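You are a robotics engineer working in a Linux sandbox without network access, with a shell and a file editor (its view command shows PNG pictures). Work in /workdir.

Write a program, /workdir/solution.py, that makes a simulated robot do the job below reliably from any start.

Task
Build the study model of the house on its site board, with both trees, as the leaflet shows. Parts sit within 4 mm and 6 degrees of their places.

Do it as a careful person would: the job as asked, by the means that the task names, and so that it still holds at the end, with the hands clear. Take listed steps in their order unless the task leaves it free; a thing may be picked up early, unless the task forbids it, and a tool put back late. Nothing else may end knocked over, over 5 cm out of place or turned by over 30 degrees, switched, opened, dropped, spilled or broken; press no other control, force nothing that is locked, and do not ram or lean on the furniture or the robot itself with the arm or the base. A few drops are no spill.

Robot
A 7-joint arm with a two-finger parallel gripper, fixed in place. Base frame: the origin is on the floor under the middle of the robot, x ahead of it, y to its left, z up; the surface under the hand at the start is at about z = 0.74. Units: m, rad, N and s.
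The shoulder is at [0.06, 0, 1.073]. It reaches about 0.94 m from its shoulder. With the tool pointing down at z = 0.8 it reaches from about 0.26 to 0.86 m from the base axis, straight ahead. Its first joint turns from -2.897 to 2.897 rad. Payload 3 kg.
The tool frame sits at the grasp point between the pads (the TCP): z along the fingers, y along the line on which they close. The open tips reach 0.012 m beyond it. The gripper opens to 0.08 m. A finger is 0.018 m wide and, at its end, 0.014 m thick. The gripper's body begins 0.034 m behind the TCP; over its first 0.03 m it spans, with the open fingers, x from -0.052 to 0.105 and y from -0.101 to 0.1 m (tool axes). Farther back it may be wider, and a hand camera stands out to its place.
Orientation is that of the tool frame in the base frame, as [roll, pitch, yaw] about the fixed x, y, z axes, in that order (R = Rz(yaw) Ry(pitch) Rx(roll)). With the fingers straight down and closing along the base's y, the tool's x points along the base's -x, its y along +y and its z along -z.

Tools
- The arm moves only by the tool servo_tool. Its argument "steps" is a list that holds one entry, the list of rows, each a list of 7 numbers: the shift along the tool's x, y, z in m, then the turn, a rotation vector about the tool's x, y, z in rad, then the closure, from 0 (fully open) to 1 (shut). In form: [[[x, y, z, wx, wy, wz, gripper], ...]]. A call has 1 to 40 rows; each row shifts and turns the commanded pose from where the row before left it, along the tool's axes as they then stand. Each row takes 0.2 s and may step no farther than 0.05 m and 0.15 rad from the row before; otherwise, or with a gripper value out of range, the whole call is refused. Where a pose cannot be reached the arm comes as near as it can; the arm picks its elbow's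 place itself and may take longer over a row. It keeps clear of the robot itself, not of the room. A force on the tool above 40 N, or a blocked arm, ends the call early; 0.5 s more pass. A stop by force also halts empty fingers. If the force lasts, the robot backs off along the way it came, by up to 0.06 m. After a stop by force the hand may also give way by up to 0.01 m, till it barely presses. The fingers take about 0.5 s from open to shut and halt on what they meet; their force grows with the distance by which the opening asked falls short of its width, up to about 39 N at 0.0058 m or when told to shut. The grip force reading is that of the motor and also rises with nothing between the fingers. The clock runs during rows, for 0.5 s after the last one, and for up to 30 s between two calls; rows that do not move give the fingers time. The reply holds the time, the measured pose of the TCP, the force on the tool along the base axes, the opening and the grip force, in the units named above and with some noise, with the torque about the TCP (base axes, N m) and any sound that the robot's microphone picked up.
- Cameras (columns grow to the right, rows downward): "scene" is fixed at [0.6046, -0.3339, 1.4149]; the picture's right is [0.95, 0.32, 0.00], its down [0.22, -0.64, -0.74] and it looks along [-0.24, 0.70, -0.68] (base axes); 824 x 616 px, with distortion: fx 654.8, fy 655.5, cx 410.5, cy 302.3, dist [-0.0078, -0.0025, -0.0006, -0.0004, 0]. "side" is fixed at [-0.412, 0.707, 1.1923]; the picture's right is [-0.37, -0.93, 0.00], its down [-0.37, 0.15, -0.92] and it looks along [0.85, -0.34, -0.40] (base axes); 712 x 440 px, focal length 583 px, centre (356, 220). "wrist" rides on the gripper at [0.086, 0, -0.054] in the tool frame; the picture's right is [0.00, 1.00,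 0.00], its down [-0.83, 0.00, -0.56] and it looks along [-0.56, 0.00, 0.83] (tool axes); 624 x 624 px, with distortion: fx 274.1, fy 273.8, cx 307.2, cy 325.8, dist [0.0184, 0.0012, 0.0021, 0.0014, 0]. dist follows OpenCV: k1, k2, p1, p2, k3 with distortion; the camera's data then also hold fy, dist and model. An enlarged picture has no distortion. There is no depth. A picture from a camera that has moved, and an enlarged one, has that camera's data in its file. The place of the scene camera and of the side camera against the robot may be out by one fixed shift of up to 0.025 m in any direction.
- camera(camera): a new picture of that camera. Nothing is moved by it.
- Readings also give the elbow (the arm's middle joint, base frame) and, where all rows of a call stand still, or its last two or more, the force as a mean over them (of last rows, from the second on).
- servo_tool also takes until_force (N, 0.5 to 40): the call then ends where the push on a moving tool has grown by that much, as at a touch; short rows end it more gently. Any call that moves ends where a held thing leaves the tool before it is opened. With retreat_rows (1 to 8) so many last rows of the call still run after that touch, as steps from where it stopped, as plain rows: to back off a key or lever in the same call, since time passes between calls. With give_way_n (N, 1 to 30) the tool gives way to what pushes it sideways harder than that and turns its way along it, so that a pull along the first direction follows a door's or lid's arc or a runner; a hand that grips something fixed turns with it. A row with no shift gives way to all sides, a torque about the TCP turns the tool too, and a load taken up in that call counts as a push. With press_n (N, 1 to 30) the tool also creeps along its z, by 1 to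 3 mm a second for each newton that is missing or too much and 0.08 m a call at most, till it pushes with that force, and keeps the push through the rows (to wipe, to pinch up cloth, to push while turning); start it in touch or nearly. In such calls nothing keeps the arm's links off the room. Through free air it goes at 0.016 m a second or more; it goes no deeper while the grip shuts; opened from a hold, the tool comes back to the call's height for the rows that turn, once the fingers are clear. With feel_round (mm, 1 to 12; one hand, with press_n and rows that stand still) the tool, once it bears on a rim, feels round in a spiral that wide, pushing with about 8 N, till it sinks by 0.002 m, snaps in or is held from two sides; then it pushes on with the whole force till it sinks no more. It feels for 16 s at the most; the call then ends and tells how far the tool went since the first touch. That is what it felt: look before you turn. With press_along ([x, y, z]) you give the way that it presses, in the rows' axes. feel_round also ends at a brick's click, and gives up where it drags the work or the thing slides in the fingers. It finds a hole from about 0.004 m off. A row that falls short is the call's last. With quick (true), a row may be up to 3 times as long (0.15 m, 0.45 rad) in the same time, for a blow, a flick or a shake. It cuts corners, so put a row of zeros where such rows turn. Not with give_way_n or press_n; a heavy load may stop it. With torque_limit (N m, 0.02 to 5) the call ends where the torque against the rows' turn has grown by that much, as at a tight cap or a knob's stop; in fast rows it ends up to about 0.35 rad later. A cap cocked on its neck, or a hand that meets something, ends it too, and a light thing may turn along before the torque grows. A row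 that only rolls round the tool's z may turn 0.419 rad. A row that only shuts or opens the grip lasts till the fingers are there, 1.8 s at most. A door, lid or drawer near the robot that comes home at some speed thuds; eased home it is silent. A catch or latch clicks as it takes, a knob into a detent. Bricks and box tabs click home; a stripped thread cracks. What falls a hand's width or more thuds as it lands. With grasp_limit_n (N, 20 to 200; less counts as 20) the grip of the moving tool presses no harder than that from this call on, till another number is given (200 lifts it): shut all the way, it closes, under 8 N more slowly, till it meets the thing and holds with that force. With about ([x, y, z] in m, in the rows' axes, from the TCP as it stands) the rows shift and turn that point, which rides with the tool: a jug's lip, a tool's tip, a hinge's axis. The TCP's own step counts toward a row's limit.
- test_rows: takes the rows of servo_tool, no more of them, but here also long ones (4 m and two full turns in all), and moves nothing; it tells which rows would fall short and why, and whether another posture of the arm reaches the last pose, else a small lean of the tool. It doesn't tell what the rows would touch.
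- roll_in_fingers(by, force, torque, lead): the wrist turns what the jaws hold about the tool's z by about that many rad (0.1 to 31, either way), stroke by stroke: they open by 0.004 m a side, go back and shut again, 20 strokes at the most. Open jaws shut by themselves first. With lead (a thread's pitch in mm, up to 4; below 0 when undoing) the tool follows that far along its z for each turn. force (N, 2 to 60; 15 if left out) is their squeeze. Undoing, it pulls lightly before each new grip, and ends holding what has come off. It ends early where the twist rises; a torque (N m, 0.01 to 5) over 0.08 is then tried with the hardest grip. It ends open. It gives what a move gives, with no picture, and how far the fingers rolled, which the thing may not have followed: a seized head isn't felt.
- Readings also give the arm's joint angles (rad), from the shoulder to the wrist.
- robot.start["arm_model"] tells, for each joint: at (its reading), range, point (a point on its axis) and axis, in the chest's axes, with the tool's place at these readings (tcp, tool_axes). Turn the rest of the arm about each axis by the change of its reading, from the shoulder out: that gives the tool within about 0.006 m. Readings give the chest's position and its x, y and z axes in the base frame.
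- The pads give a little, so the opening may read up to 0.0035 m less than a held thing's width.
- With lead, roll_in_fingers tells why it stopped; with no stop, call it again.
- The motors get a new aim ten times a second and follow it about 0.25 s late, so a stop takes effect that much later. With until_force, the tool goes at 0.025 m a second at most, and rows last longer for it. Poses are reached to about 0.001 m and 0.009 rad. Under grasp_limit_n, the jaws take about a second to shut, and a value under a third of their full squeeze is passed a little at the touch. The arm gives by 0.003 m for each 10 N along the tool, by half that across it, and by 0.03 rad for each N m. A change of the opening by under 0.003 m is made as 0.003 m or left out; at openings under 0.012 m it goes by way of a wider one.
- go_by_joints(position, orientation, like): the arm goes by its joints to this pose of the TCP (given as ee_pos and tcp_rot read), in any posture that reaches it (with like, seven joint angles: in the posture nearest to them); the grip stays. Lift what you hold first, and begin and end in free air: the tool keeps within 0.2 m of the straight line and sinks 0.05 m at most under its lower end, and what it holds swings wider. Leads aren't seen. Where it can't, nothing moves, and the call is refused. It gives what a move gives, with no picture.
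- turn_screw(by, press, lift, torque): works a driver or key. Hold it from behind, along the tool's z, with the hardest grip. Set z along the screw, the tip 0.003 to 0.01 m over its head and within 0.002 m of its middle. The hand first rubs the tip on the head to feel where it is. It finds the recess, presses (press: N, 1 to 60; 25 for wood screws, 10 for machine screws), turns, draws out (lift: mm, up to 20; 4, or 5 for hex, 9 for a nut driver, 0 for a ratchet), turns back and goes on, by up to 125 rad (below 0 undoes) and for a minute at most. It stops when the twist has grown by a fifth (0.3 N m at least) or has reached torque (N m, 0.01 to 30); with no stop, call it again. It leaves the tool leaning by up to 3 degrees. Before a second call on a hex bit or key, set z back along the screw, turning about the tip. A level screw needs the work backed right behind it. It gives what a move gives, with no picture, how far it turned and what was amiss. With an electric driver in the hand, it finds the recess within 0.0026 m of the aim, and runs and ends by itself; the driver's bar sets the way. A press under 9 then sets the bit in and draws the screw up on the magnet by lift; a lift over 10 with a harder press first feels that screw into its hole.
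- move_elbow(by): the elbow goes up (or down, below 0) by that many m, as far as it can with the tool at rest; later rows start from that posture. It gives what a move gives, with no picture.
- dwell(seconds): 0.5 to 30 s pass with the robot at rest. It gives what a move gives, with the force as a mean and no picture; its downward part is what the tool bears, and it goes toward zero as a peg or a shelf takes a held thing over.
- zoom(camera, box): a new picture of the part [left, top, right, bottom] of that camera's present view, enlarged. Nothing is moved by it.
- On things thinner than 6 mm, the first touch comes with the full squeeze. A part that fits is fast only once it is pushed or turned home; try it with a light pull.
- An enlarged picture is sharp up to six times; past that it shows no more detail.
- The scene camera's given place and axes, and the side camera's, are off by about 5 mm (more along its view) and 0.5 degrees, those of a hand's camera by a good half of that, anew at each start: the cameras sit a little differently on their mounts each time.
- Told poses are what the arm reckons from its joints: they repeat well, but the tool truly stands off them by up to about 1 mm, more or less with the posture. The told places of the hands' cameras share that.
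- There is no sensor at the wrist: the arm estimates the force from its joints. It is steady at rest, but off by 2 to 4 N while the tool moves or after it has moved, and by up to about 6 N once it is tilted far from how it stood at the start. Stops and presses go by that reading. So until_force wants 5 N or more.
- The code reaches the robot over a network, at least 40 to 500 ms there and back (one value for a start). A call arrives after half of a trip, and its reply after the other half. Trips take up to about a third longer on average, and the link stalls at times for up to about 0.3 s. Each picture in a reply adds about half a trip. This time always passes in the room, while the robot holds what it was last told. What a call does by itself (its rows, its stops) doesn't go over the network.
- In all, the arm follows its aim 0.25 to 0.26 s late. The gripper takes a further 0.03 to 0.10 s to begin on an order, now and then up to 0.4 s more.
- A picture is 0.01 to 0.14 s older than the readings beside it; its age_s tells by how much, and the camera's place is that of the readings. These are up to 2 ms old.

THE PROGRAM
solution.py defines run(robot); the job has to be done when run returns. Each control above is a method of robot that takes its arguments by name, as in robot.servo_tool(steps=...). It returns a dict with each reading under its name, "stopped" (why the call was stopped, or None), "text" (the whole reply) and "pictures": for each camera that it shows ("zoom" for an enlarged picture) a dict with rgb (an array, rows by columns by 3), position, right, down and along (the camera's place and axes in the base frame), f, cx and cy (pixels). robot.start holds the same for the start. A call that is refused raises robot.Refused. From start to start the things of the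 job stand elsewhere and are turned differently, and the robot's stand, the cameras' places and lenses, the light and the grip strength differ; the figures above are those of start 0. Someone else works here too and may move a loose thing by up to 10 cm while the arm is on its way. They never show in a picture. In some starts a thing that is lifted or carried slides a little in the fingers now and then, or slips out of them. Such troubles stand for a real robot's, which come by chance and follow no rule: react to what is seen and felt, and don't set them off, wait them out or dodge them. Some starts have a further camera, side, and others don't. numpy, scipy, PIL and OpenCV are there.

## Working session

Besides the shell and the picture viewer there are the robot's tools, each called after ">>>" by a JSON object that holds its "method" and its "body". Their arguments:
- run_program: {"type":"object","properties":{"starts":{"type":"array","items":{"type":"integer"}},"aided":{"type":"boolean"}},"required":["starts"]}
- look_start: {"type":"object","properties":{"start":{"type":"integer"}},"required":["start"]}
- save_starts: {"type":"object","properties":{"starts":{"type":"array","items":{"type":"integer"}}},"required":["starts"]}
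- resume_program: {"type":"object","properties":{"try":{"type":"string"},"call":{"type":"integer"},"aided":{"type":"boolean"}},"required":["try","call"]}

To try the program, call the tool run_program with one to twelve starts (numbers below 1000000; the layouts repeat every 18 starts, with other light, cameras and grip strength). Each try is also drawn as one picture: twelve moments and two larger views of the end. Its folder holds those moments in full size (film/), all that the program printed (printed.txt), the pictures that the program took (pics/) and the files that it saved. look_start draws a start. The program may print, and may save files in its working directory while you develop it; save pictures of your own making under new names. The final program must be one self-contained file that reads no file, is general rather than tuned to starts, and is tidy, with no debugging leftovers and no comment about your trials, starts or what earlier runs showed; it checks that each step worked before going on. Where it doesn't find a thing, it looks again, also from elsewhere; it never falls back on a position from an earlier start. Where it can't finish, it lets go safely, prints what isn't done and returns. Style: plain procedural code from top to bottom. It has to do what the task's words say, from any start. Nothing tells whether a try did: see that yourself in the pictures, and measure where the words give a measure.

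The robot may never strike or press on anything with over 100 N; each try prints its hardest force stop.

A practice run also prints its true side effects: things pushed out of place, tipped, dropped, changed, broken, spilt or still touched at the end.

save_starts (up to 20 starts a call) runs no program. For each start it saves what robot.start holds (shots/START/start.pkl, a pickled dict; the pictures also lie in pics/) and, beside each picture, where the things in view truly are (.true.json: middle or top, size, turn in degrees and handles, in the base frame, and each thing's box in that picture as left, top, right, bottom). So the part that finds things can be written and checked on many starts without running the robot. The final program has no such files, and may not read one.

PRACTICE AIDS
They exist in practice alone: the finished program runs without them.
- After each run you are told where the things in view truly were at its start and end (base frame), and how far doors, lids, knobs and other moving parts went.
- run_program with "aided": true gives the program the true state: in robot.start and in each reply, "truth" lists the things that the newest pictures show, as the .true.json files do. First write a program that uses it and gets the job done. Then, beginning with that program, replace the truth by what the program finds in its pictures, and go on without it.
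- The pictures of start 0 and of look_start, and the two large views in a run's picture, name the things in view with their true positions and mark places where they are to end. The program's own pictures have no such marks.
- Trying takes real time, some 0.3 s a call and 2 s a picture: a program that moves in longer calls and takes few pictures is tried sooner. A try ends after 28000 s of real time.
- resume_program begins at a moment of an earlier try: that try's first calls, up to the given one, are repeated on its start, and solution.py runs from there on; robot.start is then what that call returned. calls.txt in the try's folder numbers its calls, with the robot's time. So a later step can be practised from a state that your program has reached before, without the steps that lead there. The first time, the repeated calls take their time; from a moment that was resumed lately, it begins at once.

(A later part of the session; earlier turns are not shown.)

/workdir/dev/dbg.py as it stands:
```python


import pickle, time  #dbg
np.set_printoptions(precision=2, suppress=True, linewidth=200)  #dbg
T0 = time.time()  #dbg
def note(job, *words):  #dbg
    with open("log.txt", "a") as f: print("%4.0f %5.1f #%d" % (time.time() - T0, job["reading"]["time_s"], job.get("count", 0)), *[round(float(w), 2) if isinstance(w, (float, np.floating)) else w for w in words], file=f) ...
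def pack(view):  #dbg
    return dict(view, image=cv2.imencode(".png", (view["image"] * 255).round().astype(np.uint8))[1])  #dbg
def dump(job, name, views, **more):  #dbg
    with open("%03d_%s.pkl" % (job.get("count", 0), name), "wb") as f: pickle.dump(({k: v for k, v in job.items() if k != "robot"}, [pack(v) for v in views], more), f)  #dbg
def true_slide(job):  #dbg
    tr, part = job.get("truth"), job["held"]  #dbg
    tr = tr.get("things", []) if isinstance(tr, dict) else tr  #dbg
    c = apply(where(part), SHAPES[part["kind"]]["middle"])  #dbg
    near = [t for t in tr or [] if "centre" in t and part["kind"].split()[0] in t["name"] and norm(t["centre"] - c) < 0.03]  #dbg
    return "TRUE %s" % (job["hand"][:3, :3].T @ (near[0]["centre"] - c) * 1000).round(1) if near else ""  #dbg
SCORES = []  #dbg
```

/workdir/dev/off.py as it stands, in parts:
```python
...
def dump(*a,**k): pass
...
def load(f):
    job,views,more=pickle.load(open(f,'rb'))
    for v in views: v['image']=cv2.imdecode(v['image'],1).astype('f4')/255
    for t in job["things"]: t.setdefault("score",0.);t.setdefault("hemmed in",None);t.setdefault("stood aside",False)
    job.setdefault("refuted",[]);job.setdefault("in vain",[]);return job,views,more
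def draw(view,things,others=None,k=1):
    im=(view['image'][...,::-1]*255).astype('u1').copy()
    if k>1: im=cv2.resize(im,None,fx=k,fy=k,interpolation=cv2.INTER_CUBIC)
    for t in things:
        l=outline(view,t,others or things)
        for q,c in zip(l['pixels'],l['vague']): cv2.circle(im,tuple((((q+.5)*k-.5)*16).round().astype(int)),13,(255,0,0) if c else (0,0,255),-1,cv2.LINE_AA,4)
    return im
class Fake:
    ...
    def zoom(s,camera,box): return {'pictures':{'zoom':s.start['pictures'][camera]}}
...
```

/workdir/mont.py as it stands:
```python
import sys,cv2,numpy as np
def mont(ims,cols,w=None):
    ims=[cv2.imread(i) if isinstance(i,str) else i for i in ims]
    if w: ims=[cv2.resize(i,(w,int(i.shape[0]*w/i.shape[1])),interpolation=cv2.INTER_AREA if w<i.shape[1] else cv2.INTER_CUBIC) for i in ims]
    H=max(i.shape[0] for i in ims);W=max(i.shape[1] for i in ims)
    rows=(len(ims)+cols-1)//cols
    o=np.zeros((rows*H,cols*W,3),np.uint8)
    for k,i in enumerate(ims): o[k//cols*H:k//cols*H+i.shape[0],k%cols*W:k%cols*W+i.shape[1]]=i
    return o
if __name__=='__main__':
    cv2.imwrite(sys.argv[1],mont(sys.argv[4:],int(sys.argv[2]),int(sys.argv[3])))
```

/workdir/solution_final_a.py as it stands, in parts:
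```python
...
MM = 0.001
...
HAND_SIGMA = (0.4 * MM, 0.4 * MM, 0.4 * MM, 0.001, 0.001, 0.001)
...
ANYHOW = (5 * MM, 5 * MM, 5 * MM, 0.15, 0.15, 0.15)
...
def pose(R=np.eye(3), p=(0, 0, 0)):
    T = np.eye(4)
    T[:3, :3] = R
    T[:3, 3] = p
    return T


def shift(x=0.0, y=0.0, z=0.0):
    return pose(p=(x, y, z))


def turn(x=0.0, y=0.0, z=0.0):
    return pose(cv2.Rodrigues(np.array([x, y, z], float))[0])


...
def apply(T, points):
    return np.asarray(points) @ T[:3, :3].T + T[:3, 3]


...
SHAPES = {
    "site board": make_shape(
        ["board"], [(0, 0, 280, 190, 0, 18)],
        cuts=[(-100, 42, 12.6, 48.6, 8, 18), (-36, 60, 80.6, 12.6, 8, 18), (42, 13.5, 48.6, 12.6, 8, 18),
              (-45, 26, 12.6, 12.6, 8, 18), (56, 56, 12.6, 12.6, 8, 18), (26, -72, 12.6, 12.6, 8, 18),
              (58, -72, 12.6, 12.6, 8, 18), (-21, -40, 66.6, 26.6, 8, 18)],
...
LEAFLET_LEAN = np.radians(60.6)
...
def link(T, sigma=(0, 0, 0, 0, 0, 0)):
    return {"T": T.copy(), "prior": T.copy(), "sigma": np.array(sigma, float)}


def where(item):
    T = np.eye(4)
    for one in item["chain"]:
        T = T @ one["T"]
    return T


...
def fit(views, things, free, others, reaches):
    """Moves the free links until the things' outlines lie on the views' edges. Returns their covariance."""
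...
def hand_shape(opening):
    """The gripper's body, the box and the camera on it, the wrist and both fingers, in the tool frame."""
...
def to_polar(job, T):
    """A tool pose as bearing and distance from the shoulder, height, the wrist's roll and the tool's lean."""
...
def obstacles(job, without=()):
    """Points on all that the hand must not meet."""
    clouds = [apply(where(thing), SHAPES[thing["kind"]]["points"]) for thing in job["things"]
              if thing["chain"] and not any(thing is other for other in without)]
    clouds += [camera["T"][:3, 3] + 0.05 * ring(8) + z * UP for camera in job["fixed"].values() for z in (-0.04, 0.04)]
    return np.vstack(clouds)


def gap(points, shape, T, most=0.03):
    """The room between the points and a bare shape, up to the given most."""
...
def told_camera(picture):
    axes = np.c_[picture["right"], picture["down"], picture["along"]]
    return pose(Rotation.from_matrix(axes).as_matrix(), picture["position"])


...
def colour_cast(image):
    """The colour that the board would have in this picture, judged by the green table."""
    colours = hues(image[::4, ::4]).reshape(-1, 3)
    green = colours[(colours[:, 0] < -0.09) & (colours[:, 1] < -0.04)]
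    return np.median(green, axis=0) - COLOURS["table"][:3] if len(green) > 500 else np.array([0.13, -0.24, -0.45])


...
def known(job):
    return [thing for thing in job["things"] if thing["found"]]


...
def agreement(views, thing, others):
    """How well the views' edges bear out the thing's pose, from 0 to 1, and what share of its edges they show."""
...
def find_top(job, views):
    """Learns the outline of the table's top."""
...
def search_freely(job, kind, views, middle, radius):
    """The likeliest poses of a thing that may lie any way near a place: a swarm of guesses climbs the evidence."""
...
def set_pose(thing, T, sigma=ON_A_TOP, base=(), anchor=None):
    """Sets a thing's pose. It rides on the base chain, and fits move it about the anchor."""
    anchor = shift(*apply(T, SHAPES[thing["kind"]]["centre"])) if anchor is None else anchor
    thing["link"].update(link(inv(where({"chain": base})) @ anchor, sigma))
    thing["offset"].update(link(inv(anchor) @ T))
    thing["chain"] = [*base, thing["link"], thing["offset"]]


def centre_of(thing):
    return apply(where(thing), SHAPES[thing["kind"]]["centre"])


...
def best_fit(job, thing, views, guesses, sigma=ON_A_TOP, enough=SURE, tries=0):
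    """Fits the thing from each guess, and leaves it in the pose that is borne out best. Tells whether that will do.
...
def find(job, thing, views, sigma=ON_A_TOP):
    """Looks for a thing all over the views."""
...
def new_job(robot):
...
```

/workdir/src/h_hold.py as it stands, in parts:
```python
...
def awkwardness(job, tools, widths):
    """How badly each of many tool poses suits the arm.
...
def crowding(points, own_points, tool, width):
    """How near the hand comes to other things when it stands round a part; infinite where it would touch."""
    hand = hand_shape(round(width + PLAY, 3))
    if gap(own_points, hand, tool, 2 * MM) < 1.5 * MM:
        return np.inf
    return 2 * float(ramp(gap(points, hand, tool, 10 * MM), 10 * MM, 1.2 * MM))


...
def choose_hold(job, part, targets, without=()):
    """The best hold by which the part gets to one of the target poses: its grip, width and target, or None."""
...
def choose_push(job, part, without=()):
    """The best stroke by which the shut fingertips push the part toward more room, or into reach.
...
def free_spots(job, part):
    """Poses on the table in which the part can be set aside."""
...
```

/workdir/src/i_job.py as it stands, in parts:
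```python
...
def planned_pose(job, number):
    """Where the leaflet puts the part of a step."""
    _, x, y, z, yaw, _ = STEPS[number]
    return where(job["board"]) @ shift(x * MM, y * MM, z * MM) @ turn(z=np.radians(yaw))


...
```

View /tmp/o.png

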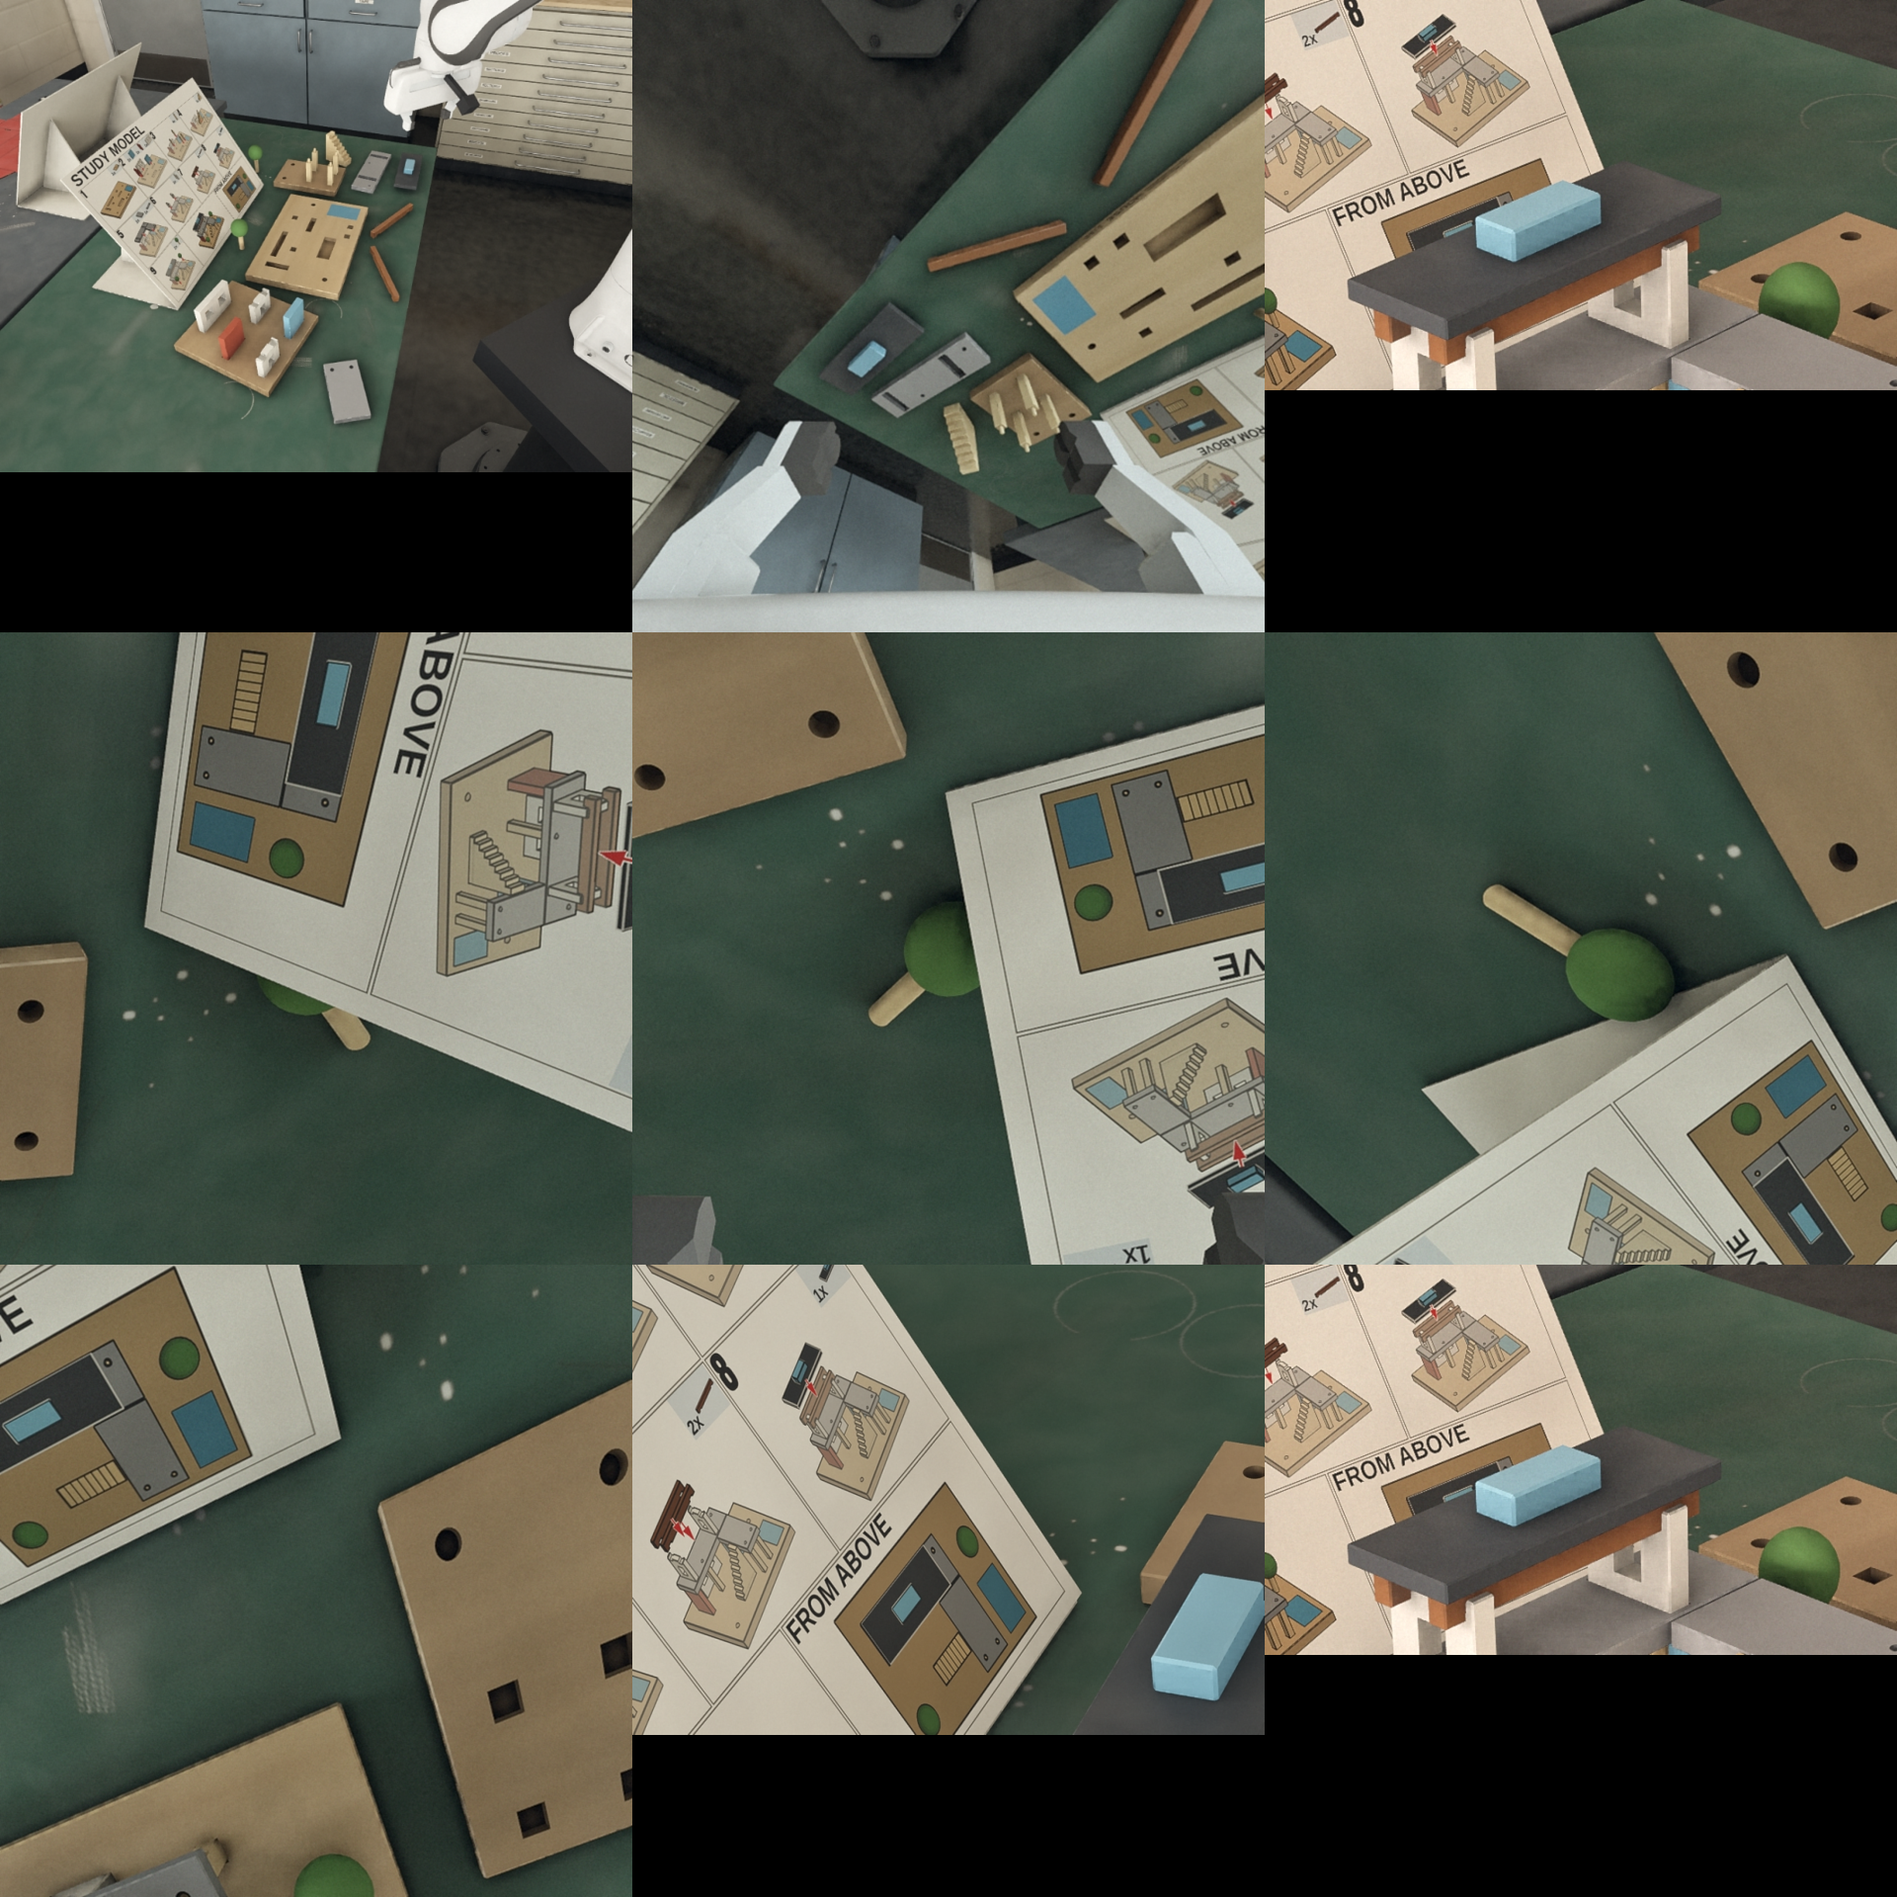

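```bash
cd /workdir && d=runs/053_start336; python3 - <<'E'
import glob,json,os,cv2,numpy as np
d='runs/053_start336'
sc=json.load(open(d+'/pics/000_scene.json'))
P=sorted(glob.glob(d+'/pics/*zoom.png'),key=lambda p:int(os.path.basename(p).split('_')[0]))
W=[]
for p in P:
    j=json.load(open(p[:-3]+'json'))
    if j['position']==sc['position'] and j['f']<sc['f']*1.05: W.append(p)
print([os.path.basename(p).split('_')[0] for p in W])
ims=[]
for p in W:
    im=cv2.imread(p)[120:470,200:620]
    cv2.putText(im,os.path.basename(p).split('_')[0],(5,20),0,.7,(0,255,255),2)
    ims.append(cv2.resize(im,(300,250),interpolation=cv2.INTER_AREA))
while len(ims)%6: ims.append(ims[0]*0)
cv2.imwrite('/tmp/o.png',np.vstack([np.hstack(ims[k:k+6]) for k in range(0,len(ims),6)]))
E
```

```text
['001', '033', '038', '121', '162', '216', '315', '361', '410', '457', '510', '548', '604', '648', '687', '723', '769', '818', '859', '1211', '1289', '1320', '1350', '1383', '1413', '1506', '1545', '1574']
```

View /tmp/o.png

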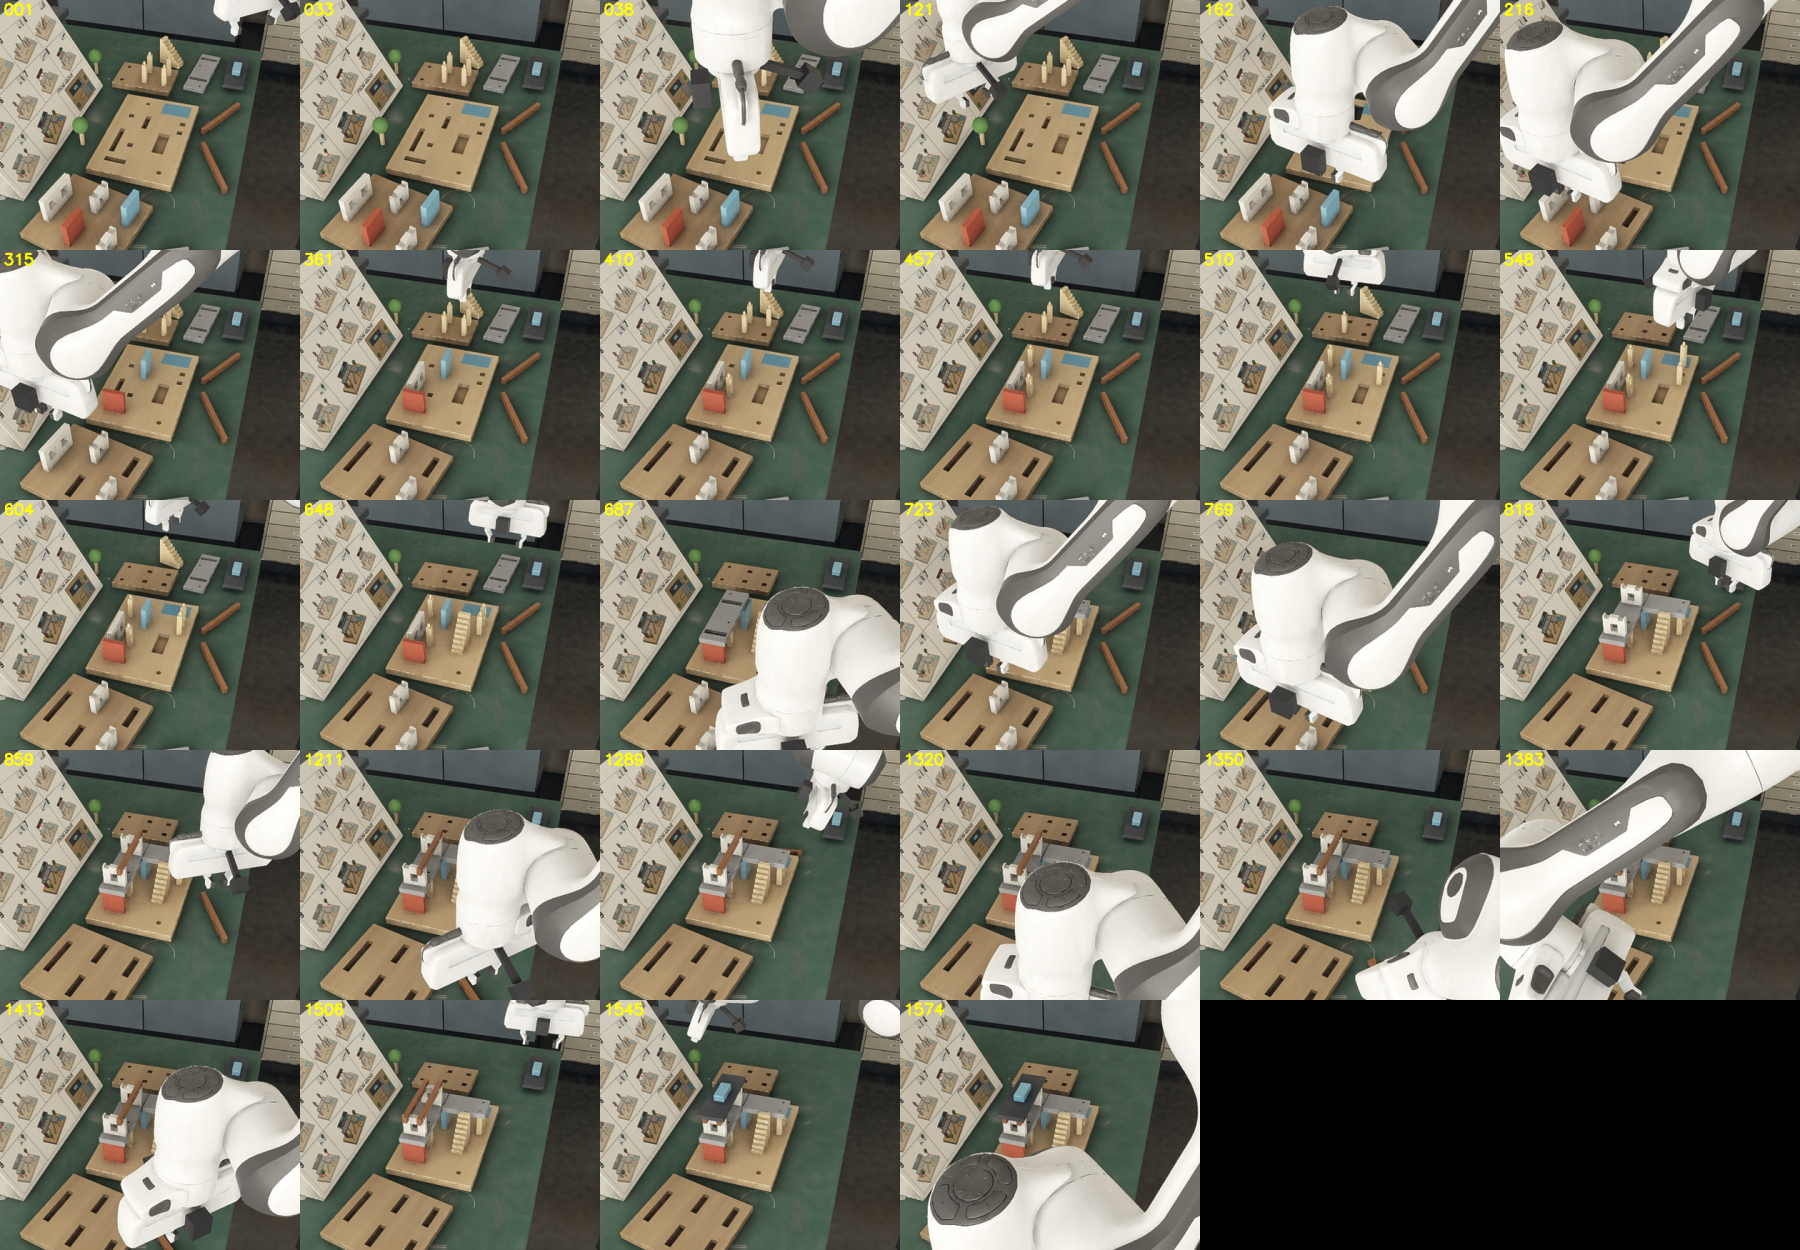

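```bash
cd /workdir && d=runs/053_start336; ls $d/pics | grep -E '^15(4|5|6)' | grep png | tr '\n' ' '; python3 mont.py /tmp/o.png 4 480 $(ls $d/pics/*zoom.png | sort -t/ -k4 -n | grep -E '/15(4[4-9]|5[0-9]|6[0-3])_'| head -8); sed -n 1478,1505p $d/calls.txt | tr '\n' ';'
```

```text
1544_zoom.png 1545_zoom.png 1547_zoom.png 1556_zoom.png 1559_zoom.png 1562_zoom.png 1565_zoom.png 1566_zoom.png 1567_zoom.png 1478 2121.5 s servo_tool;1479 2122.0 s zoom;1480 2124.5 s servo_tool;1481 2126.3 s servo_tool;1482 2127.9 s servo_tool;1483 2129.3 s servo_tool;1484 2130.8 s servo_tool;1485 2132.3 s servo_tool;1486 2132.7 s test_rows;1487 2138.5 s servo_tool;1488 2138.9 s zoom;1489 2139.5 s test_rows;1490 2143.5 s servo_tool;1491 2144.0 s zoom;1492 2144.6 s test_rows;1493 2148.6 s servo_tool;1494 2149.1 s zoom;1495 2149.7 s test_rows;1496 2153.8 s servo_tool;1497 2154.2 s zoom;1498 2154.8 s zoom;1499 2155.3 s zoom;1500 2159.8 s test_rows;1501 2160.2 s test_rows;1502 2161.4 s servo_tool;1503 2161.9 s test_rows;1504 2169.0 s servo_tool;1505 2169.4 s zoom;
```

View /tmp/o.png

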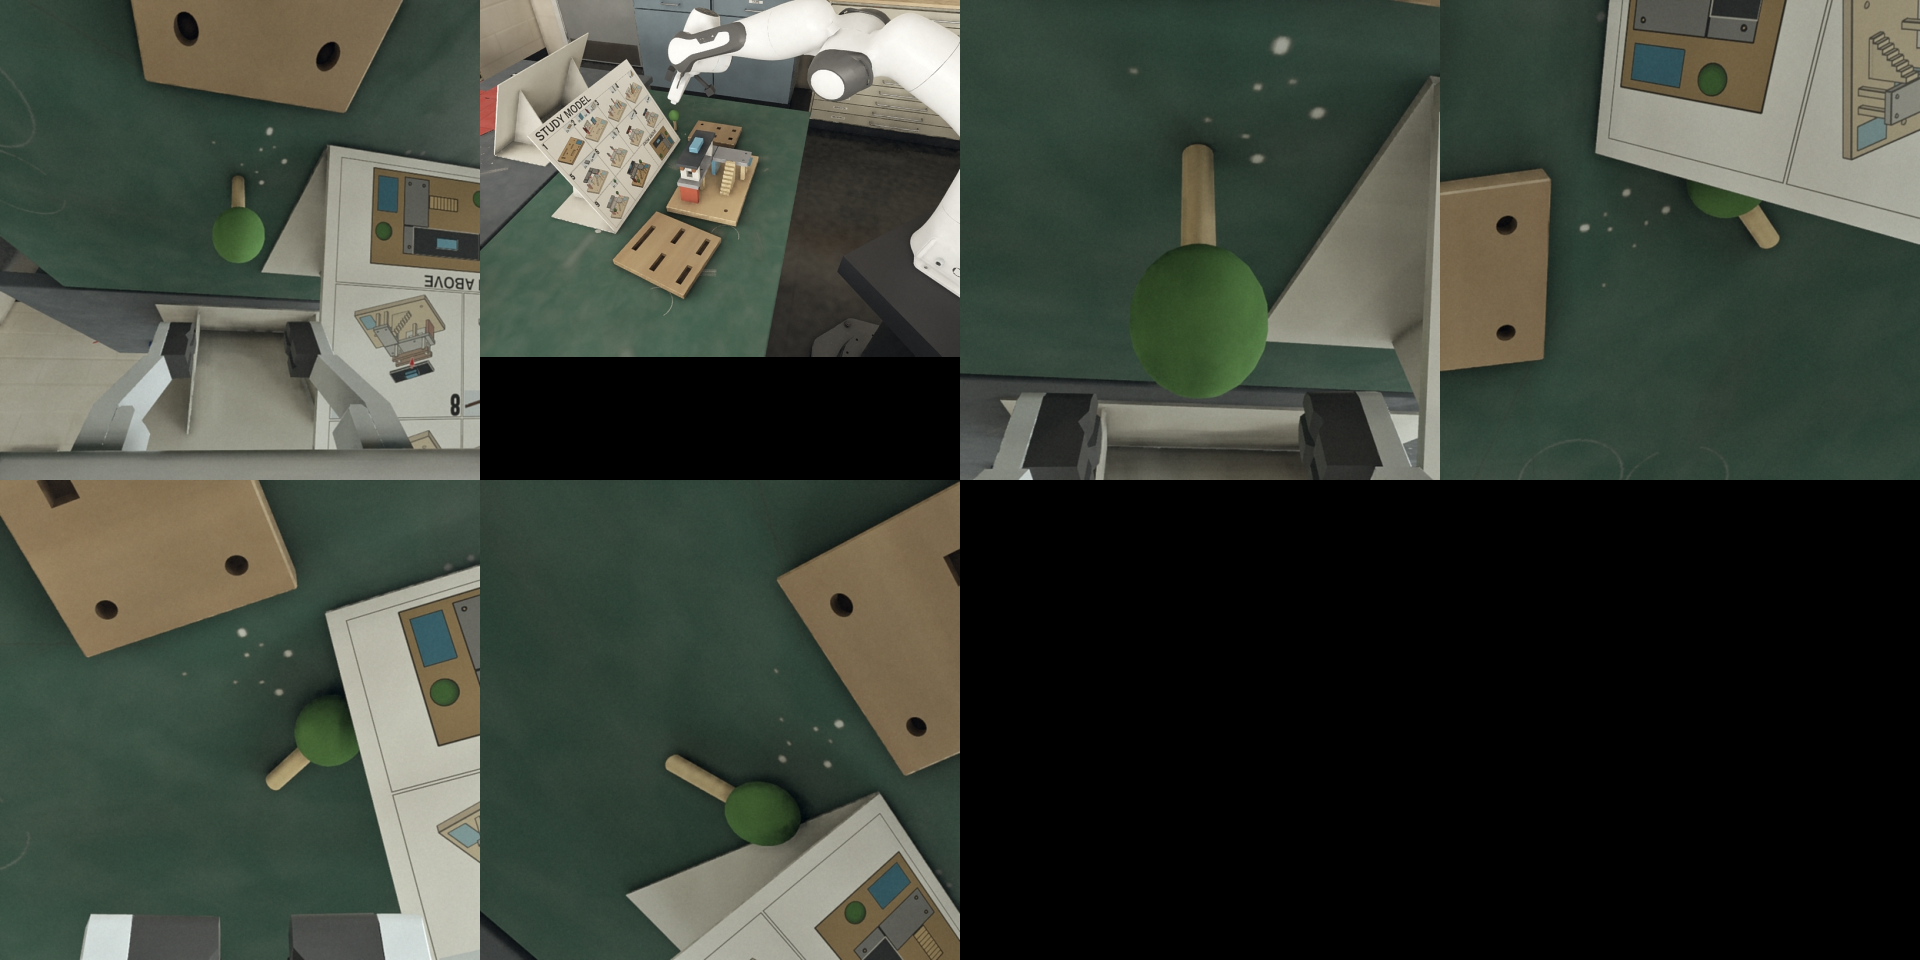

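```bash
cd /workdir && ls dev; cat dev/x_far.py; grep -n "#dbg" src/i_job.py src/h_hold.py | cut -c1-210
```

```text
basic.py
cyc.py
dbg.py
ed.py
geo.py
geo1.pkl
lab0.pkl
lab1.pkl
lab10.pkl
lab13.pkl
lab15.pkl
lab17.pkl
lab2.pkl
lab3.pkl
lab4.pkl
lab5.pkl
lab7.pkl
lab8.pkl
layouts.py
noside.py
off.py
rect.py
run_cyc.py
run_drop.py
run_survey.py
x_common.py
x_far.py
x_nudge.py
_open = open_steps
def work_on(job, number, _w=work_on):
    if number > 2: raise SystemExit
    _w(job, number)
_run = run
def run(robot):
    for name in ("scene", "wrist", "side"):
        if name not in robot.start.setdefault("pictures", {}):
            try: robot.start["pictures"].update(robot.camera(camera=name)["pictures"])
            except robot.Refused: pass
    robot.start.setdefault("arm_model", {"point": [0, [0.06, 0, 0]], "range": [0] * 6 + [ROLLS]})
    try: _run(robot)
    except SystemExit: print("reached step 3")
ROLLS = [-3.64774, 2.07694]
src/i_job.py:47:        note(job, "board review", score, to_six(inv(before) @ where(board)) * 1000)  #dbg
src/i_job.py:60:                note(job, "REVIEW", thing["kind"], score, seen)  #dbg
src/i_job.py:61:                dump(job, "review", views)  #dbg
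src/i_job.py:84:    dump(job, "confirm", views, number=number)  #dbg
src/i_job.py:93:    note(job, "confirm", number, score, "rival", agreement(views, rival, others)[0], apart(part["kind"], where(rival), seat) * 1000, to_six(inv(planned_pose(job, number)) @ where(part))[[0, 1, 5
src/i_job.py:117:    dump(job, "lost", views, kind=kind, middle=middle, radius=radius, guesses=guesses)  #dbg
src/i_job.py:162:    note(job, "grip", np.array([r[0] for r in results[::-1]]), to_six(inv(job["hand_link"]["T"]) @ where(part) @ part["nominal"]) * 1000, "best", to_six(inv(job["hand_link"]["T"]) @ max(results
src/i_job.py:185:        note(job, "TAKEN", firm, slid)  #dbg
src/i_job.py:189:        note(job, "SLID?", firm, slid)  #dbg
src/i_job.py:190:        dump(job, "slid", views)  #dbg
src/i_job.py:208:    dump(job, "inspect", views)  #dbg
src/i_job.py:228:    dump(job, "ready", views)  #dbg
src/i_job.py:237:    note(job, "closed", job["reading"]["opening"] * 1000, job["reading"]["gripper_force"], job["reading"]["contact_force"], to_six(inv(tool) @ job["hand"]) * 1000)  #dbg
src/i_job.py:243:    part["nominal"] = inv(part["in hand"])  #dbg
src/i_job.py:286:    dump(job, "gauge", views, number=number)  #dbg
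src/i_job.py:295:    note(job, "gauge", to_six(inv(seat) @ where(part)) * 1000, "board", to_six(inv(board["link"]["prior"]) @ board["link"]["T"])[[0, 1, 5]] * 1000, np.array([agreement([v], t, known(job))[0] fo
src/i_job.py:323:    note(job, "settle", count, misses(job, seat) * 1000)  #dbg
src/i_job.py:345:    trace = []  #dbg
src/i_job.py:349:        trace.append("%.1f:%.1f,%.1f,%.1f F%.0f" % (drop * 1000, *went * 1000, job["reading"]["contact_force"][2]))  #dbg
src/i_job.py:352:    note(job, "lower" if went[2] > depth - 1.5 * MM else "BLOCKED", depth * 1000, "left", (depth - went[2]) * 1000, *trace)  #dbg
src/i_job.py:404:    note(job, "NUDGE", start[:3, 3] * 1000, end[:3, 3] * 1000, to_polar(job, start))  #dbg
src/i_job.py:418:        note(job, "ASIDE", part["kind"])  #dbg
src/i_job.py:527:        note(job, "SETBACK", trouble)  #dbg
src/i_job.py:539:            note(job, "=== step", number, STEPS[number][0], actions[number])  #dbg
src/i_job.py:543:            if time.time() - T0 > 4500: break  #dbg
src/i_job.py:546:        print("actions", actions, "time", round(time.time() - T0), "pics", job["count"])  #dbg
src/h_hold.py:154:                if len(targets) > 1 or targets[0] is not T and norm(targets[0] - T) > 1e-9: note(job, "hold", part["kind"], len(taken), len(put), totals[t, g], "at", grips[g][:3, 3] * 1000, "w
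src/h_hold.py:156:    note(job, "NO HOLD", part["kind"], totals.shape, len(taken), len(put))  #dbg
```

```bash
cd /workdir && cat > t100.py <<'E'
exec(open('/workdir/dev/off.py').read())
d='runs/053_start336'
job=new_job(Fake(12))
def pv(n):
    j=json.load(open(f'{d}/pics/{n:03d}_zoom.json'));im=cv2.imread(f'{d}/pics/{n:03d}_zoom.png')[...,::-1].astype('f4')/255
    return {"name":"wrist","chain":[link(told_camera(j),[.002]*3+[.004]*3)],"f":j['f'],"centre":np.array([j['cx'],j['cy']])-.5,"size":im.shape[:2],"robot":[],"image":im,"cast":colour_cast(im)}
views=[pv(n) for n in (1556,1559,1562,1565)]
T=job['things']
b=job['board'];set_pose(b,shift(.527,.357,.74)@turn(z=np.radians(-45)));b['found']=True
P=sorted(int(os.path.basename(p).split('_')[0]) for p in glob.glob(d+'/pics/*zoom.png'))
wide=[pv(n) for n in P if n<40];wide=[v for v in wide if v['f']<700 and (v['f']<300 or v['size'][0]!=v['size'][1])]
print(len(wide))
find_top(job,wide)
for t in T[1:4]: print(t['kind'],find(job,t,wide),t['score'],where(t)[:3,3] if t['chain'] else None)
for k,t in enumerate(T[4:20]): set_pose(t,planned_pose(job,k));t['found']=True;t['step']=k
tree=T[20]
g=search_freely(job,'tree',views,np.array([.83,.33,.76]),.12)
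print(best_fit(job,tree,views,g,ANYHOW,.4,60),tree['score'])
np.set_printoptions(precision=3)
print(where(tree),centre_of(tree),to_polar(job,shift(*centre_of(tree))),job['shoulder'],job['top'])
pickle.dump({k:v for k,v in job.items() if k!='robot'},open('/tmp/j336.pkl','wb'))
cv2.imwrite('/tmp/o.png',np.hstack([draw(v,[tree,T[1],T[3]]) for v in views[:3]]))
E
python3 t100.py
```

```text
11
    fit leaflet [0.41, 0.33, 0.31] [0.61 0.57 0.47] [623.86 514.99 742.  ] up [-0.    0.87  0.49]
leaflet True 0.607435507456971 [0.62 0.51 0.74]
    fit wall rack [0.53, 0.51, 0.47] [0.58 0.54 0.53] [360.4  569.38 740.  ] up [ 0. -0.  1.]
wall rack True 0.5835023454982304 [0.36 0.57 0.74]
    fit column rack [0.52, 0.47, 0.45] [0.51 0.51 0.49] [745.7  244.92 740.  ] up [-0.  0.  1.]
column rack True 0.5140471084973476 [0.75 0.24 0.74]
    fit tree [0.53, 0.53, 0.5] [0.74 0.69 0.69] [881.8  382.62 760.93] up [0.97 0.02 0.23]
True 0.7357571389873927
[[ 0.221  0.114 -0.969  0.882]
 [-0.049  0.993  0.106  0.383]
 [ 0.974  0.024  0.225  0.761]
 [ 0.     0.     0.     1.   ]] [0.829 0.388 0.773] [ 0.468  0.861  0.773  0.468 -0.     0.   ] [0.06  0.    1.073] [[ 1.14   0.335]
 [ 0.58   0.98 ]
 [ 0.495  1.07 ]
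 [ 0.475  1.09 ]
 [ 0.465  1.095]
 [ 0.255  1.095]
 [ 0.205  1.045]
 [ 0.01   0.83 ]
 [-0.045  0.65 ]
 [-0.045  0.61 ]
 [ 0.035  0.52 ]
 [ 0.685 -0.12 ]
 [ 0.715 -0.12 ]
 [ 0.995  0.13 ]
 [ 1.055  0.19 ]
 [ 1.105  0.245]
 [ 1.14   0.305]]
```

View /tmp/o.png

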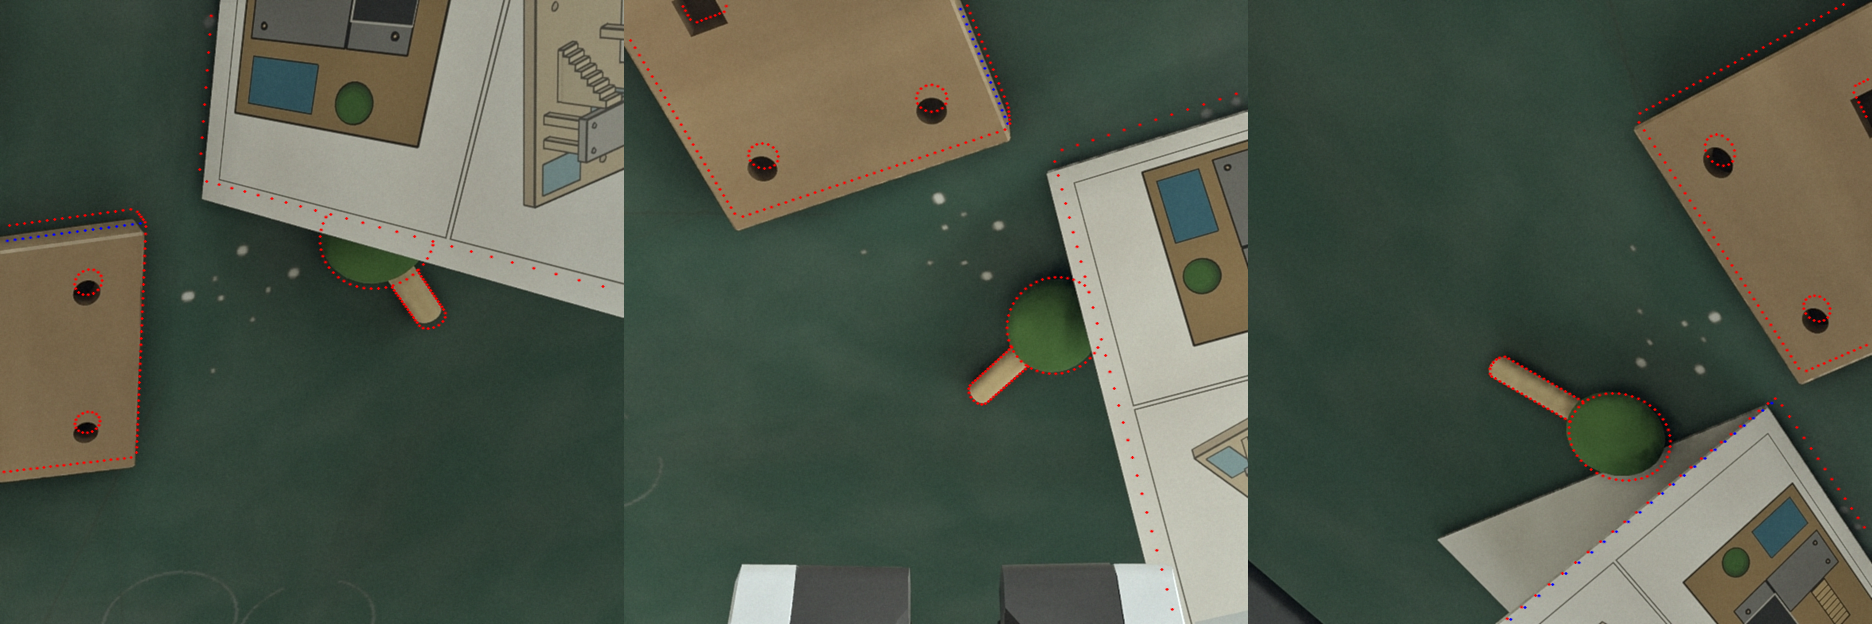

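```bash
cd /workdir && cat > t101.py <<'E'
exec(open('/workdir/dev/off.py').read())
d='runs/053_start336'
job=pickle.load(open('/tmp/j336.pkl','rb'));job['robot']=Fake(12)
M=link(np.eye(4),[.004]*3+[.008]*3)
def pv(n):
    j=json.load(open(f'{d}/pics/{n:03d}_zoom.json'));im=cv2.imread(f'{d}/pics/{n:03d}_zoom.png')[...,::-1].astype('f4')/255
    return {"name":"wrist","chain":[link(told_camera(j),HAND_SIGMA),M],"f":j['f'],"centre":np.array([j['cx'],j['cy']])-.5,"size":im.shape[:2],"robot":[],"image":im,"cast":colour_cast(im)}
views=[pv(n) for n in (1556,1559,1562,1565,1544)]
T=job['things'];tree=T[20]
fit(views,[T[1],T[3]],[M,T[1]['link'],T[3]['link']],[T[1],T[3]],(12,8,5,3,2,1.5))
set_pose(tree,where(tree),ANYHOW)
for _ in range(2): set_pose(tree,where(tree),ANYHOW);fit(views[:3],[tree],[tree['link']],[T[1],T[3]],(12,8,5,3,2,1.5))
np.set_printoptions(precision=3)
print([agreement(views[:3],t,known(job)) for t in (T[1],T[3],tree)])
c=apply(where(tree),[0,0,.058]);print(where(tree)[:3,2:].T,c,to_polar(job,shift(*c)),'in leaflet',apply(inv(where(T[1])@turn(x=-LEAFLET_LEAN)),c))
pickle.dump({k:v for k,v in job.items() if k!='robot'},open('/tmp/j336b.pkl','wb'))
spots=free_spots(job,tree);print(len(spots))
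print('now',choose_hold(job,tree,spots),choose_push(job,tree))
# any orientation round the crown
R=Rotation.random(200000,1).as_matrix();R=R[R[:,2,2]<-.4]
tools=np.array([pose(r,c) for r in R])@shift(z=-5.5*MM)
a=awkwardness(job,tools,np.full(len(tools),.038));ok=np.flatnonzero(np.isfinite(a));print(len(ok))
pts=obstacles(job,[tree]);pts=pts[norm(pts[:,:2]-c[:2],axis=1)<.3];own=apply(where(tree),SHAPES['tree']['points'])
res=[]
for k in ok:
    cr=crowding(pts,own,tools[k],.038)
    if np.isfinite(cr): res.append((a[k]+cr,np.degrees(np.arcsin(tools[k,:3,1]@where(tree)[:3,2])),np.degrees(np.arccos(-tools[k,2,2])),gap(pts,hand_shape(.045),tools[k])*1000))
print(len(res));print(np.array(sorted(res))[:12])
cv2.imwrite('/tmp/o.png',np.hstack([draw(v,[tree,T[1],T[3]]) for v in views[1:3]+views[4:]]))
E
python3 t101.py
```

```text
[(0.7241504516559781, 0.08125), (0.9873866192521628, 0.25769230769230766), (0.9266724401863651, 0.12234042553191489)]
[[-0.972  0.111  0.209]
 [ 0.888  0.386  0.745]] [0.832 0.393 0.757] [ 0.471  0.866  0.757  0.471 -0.     0.   ] in leaflet [0.23  0.059 0.015]
288
    NO HOLD tree (288, 8) 8 0
now None None
444
0
[]
```

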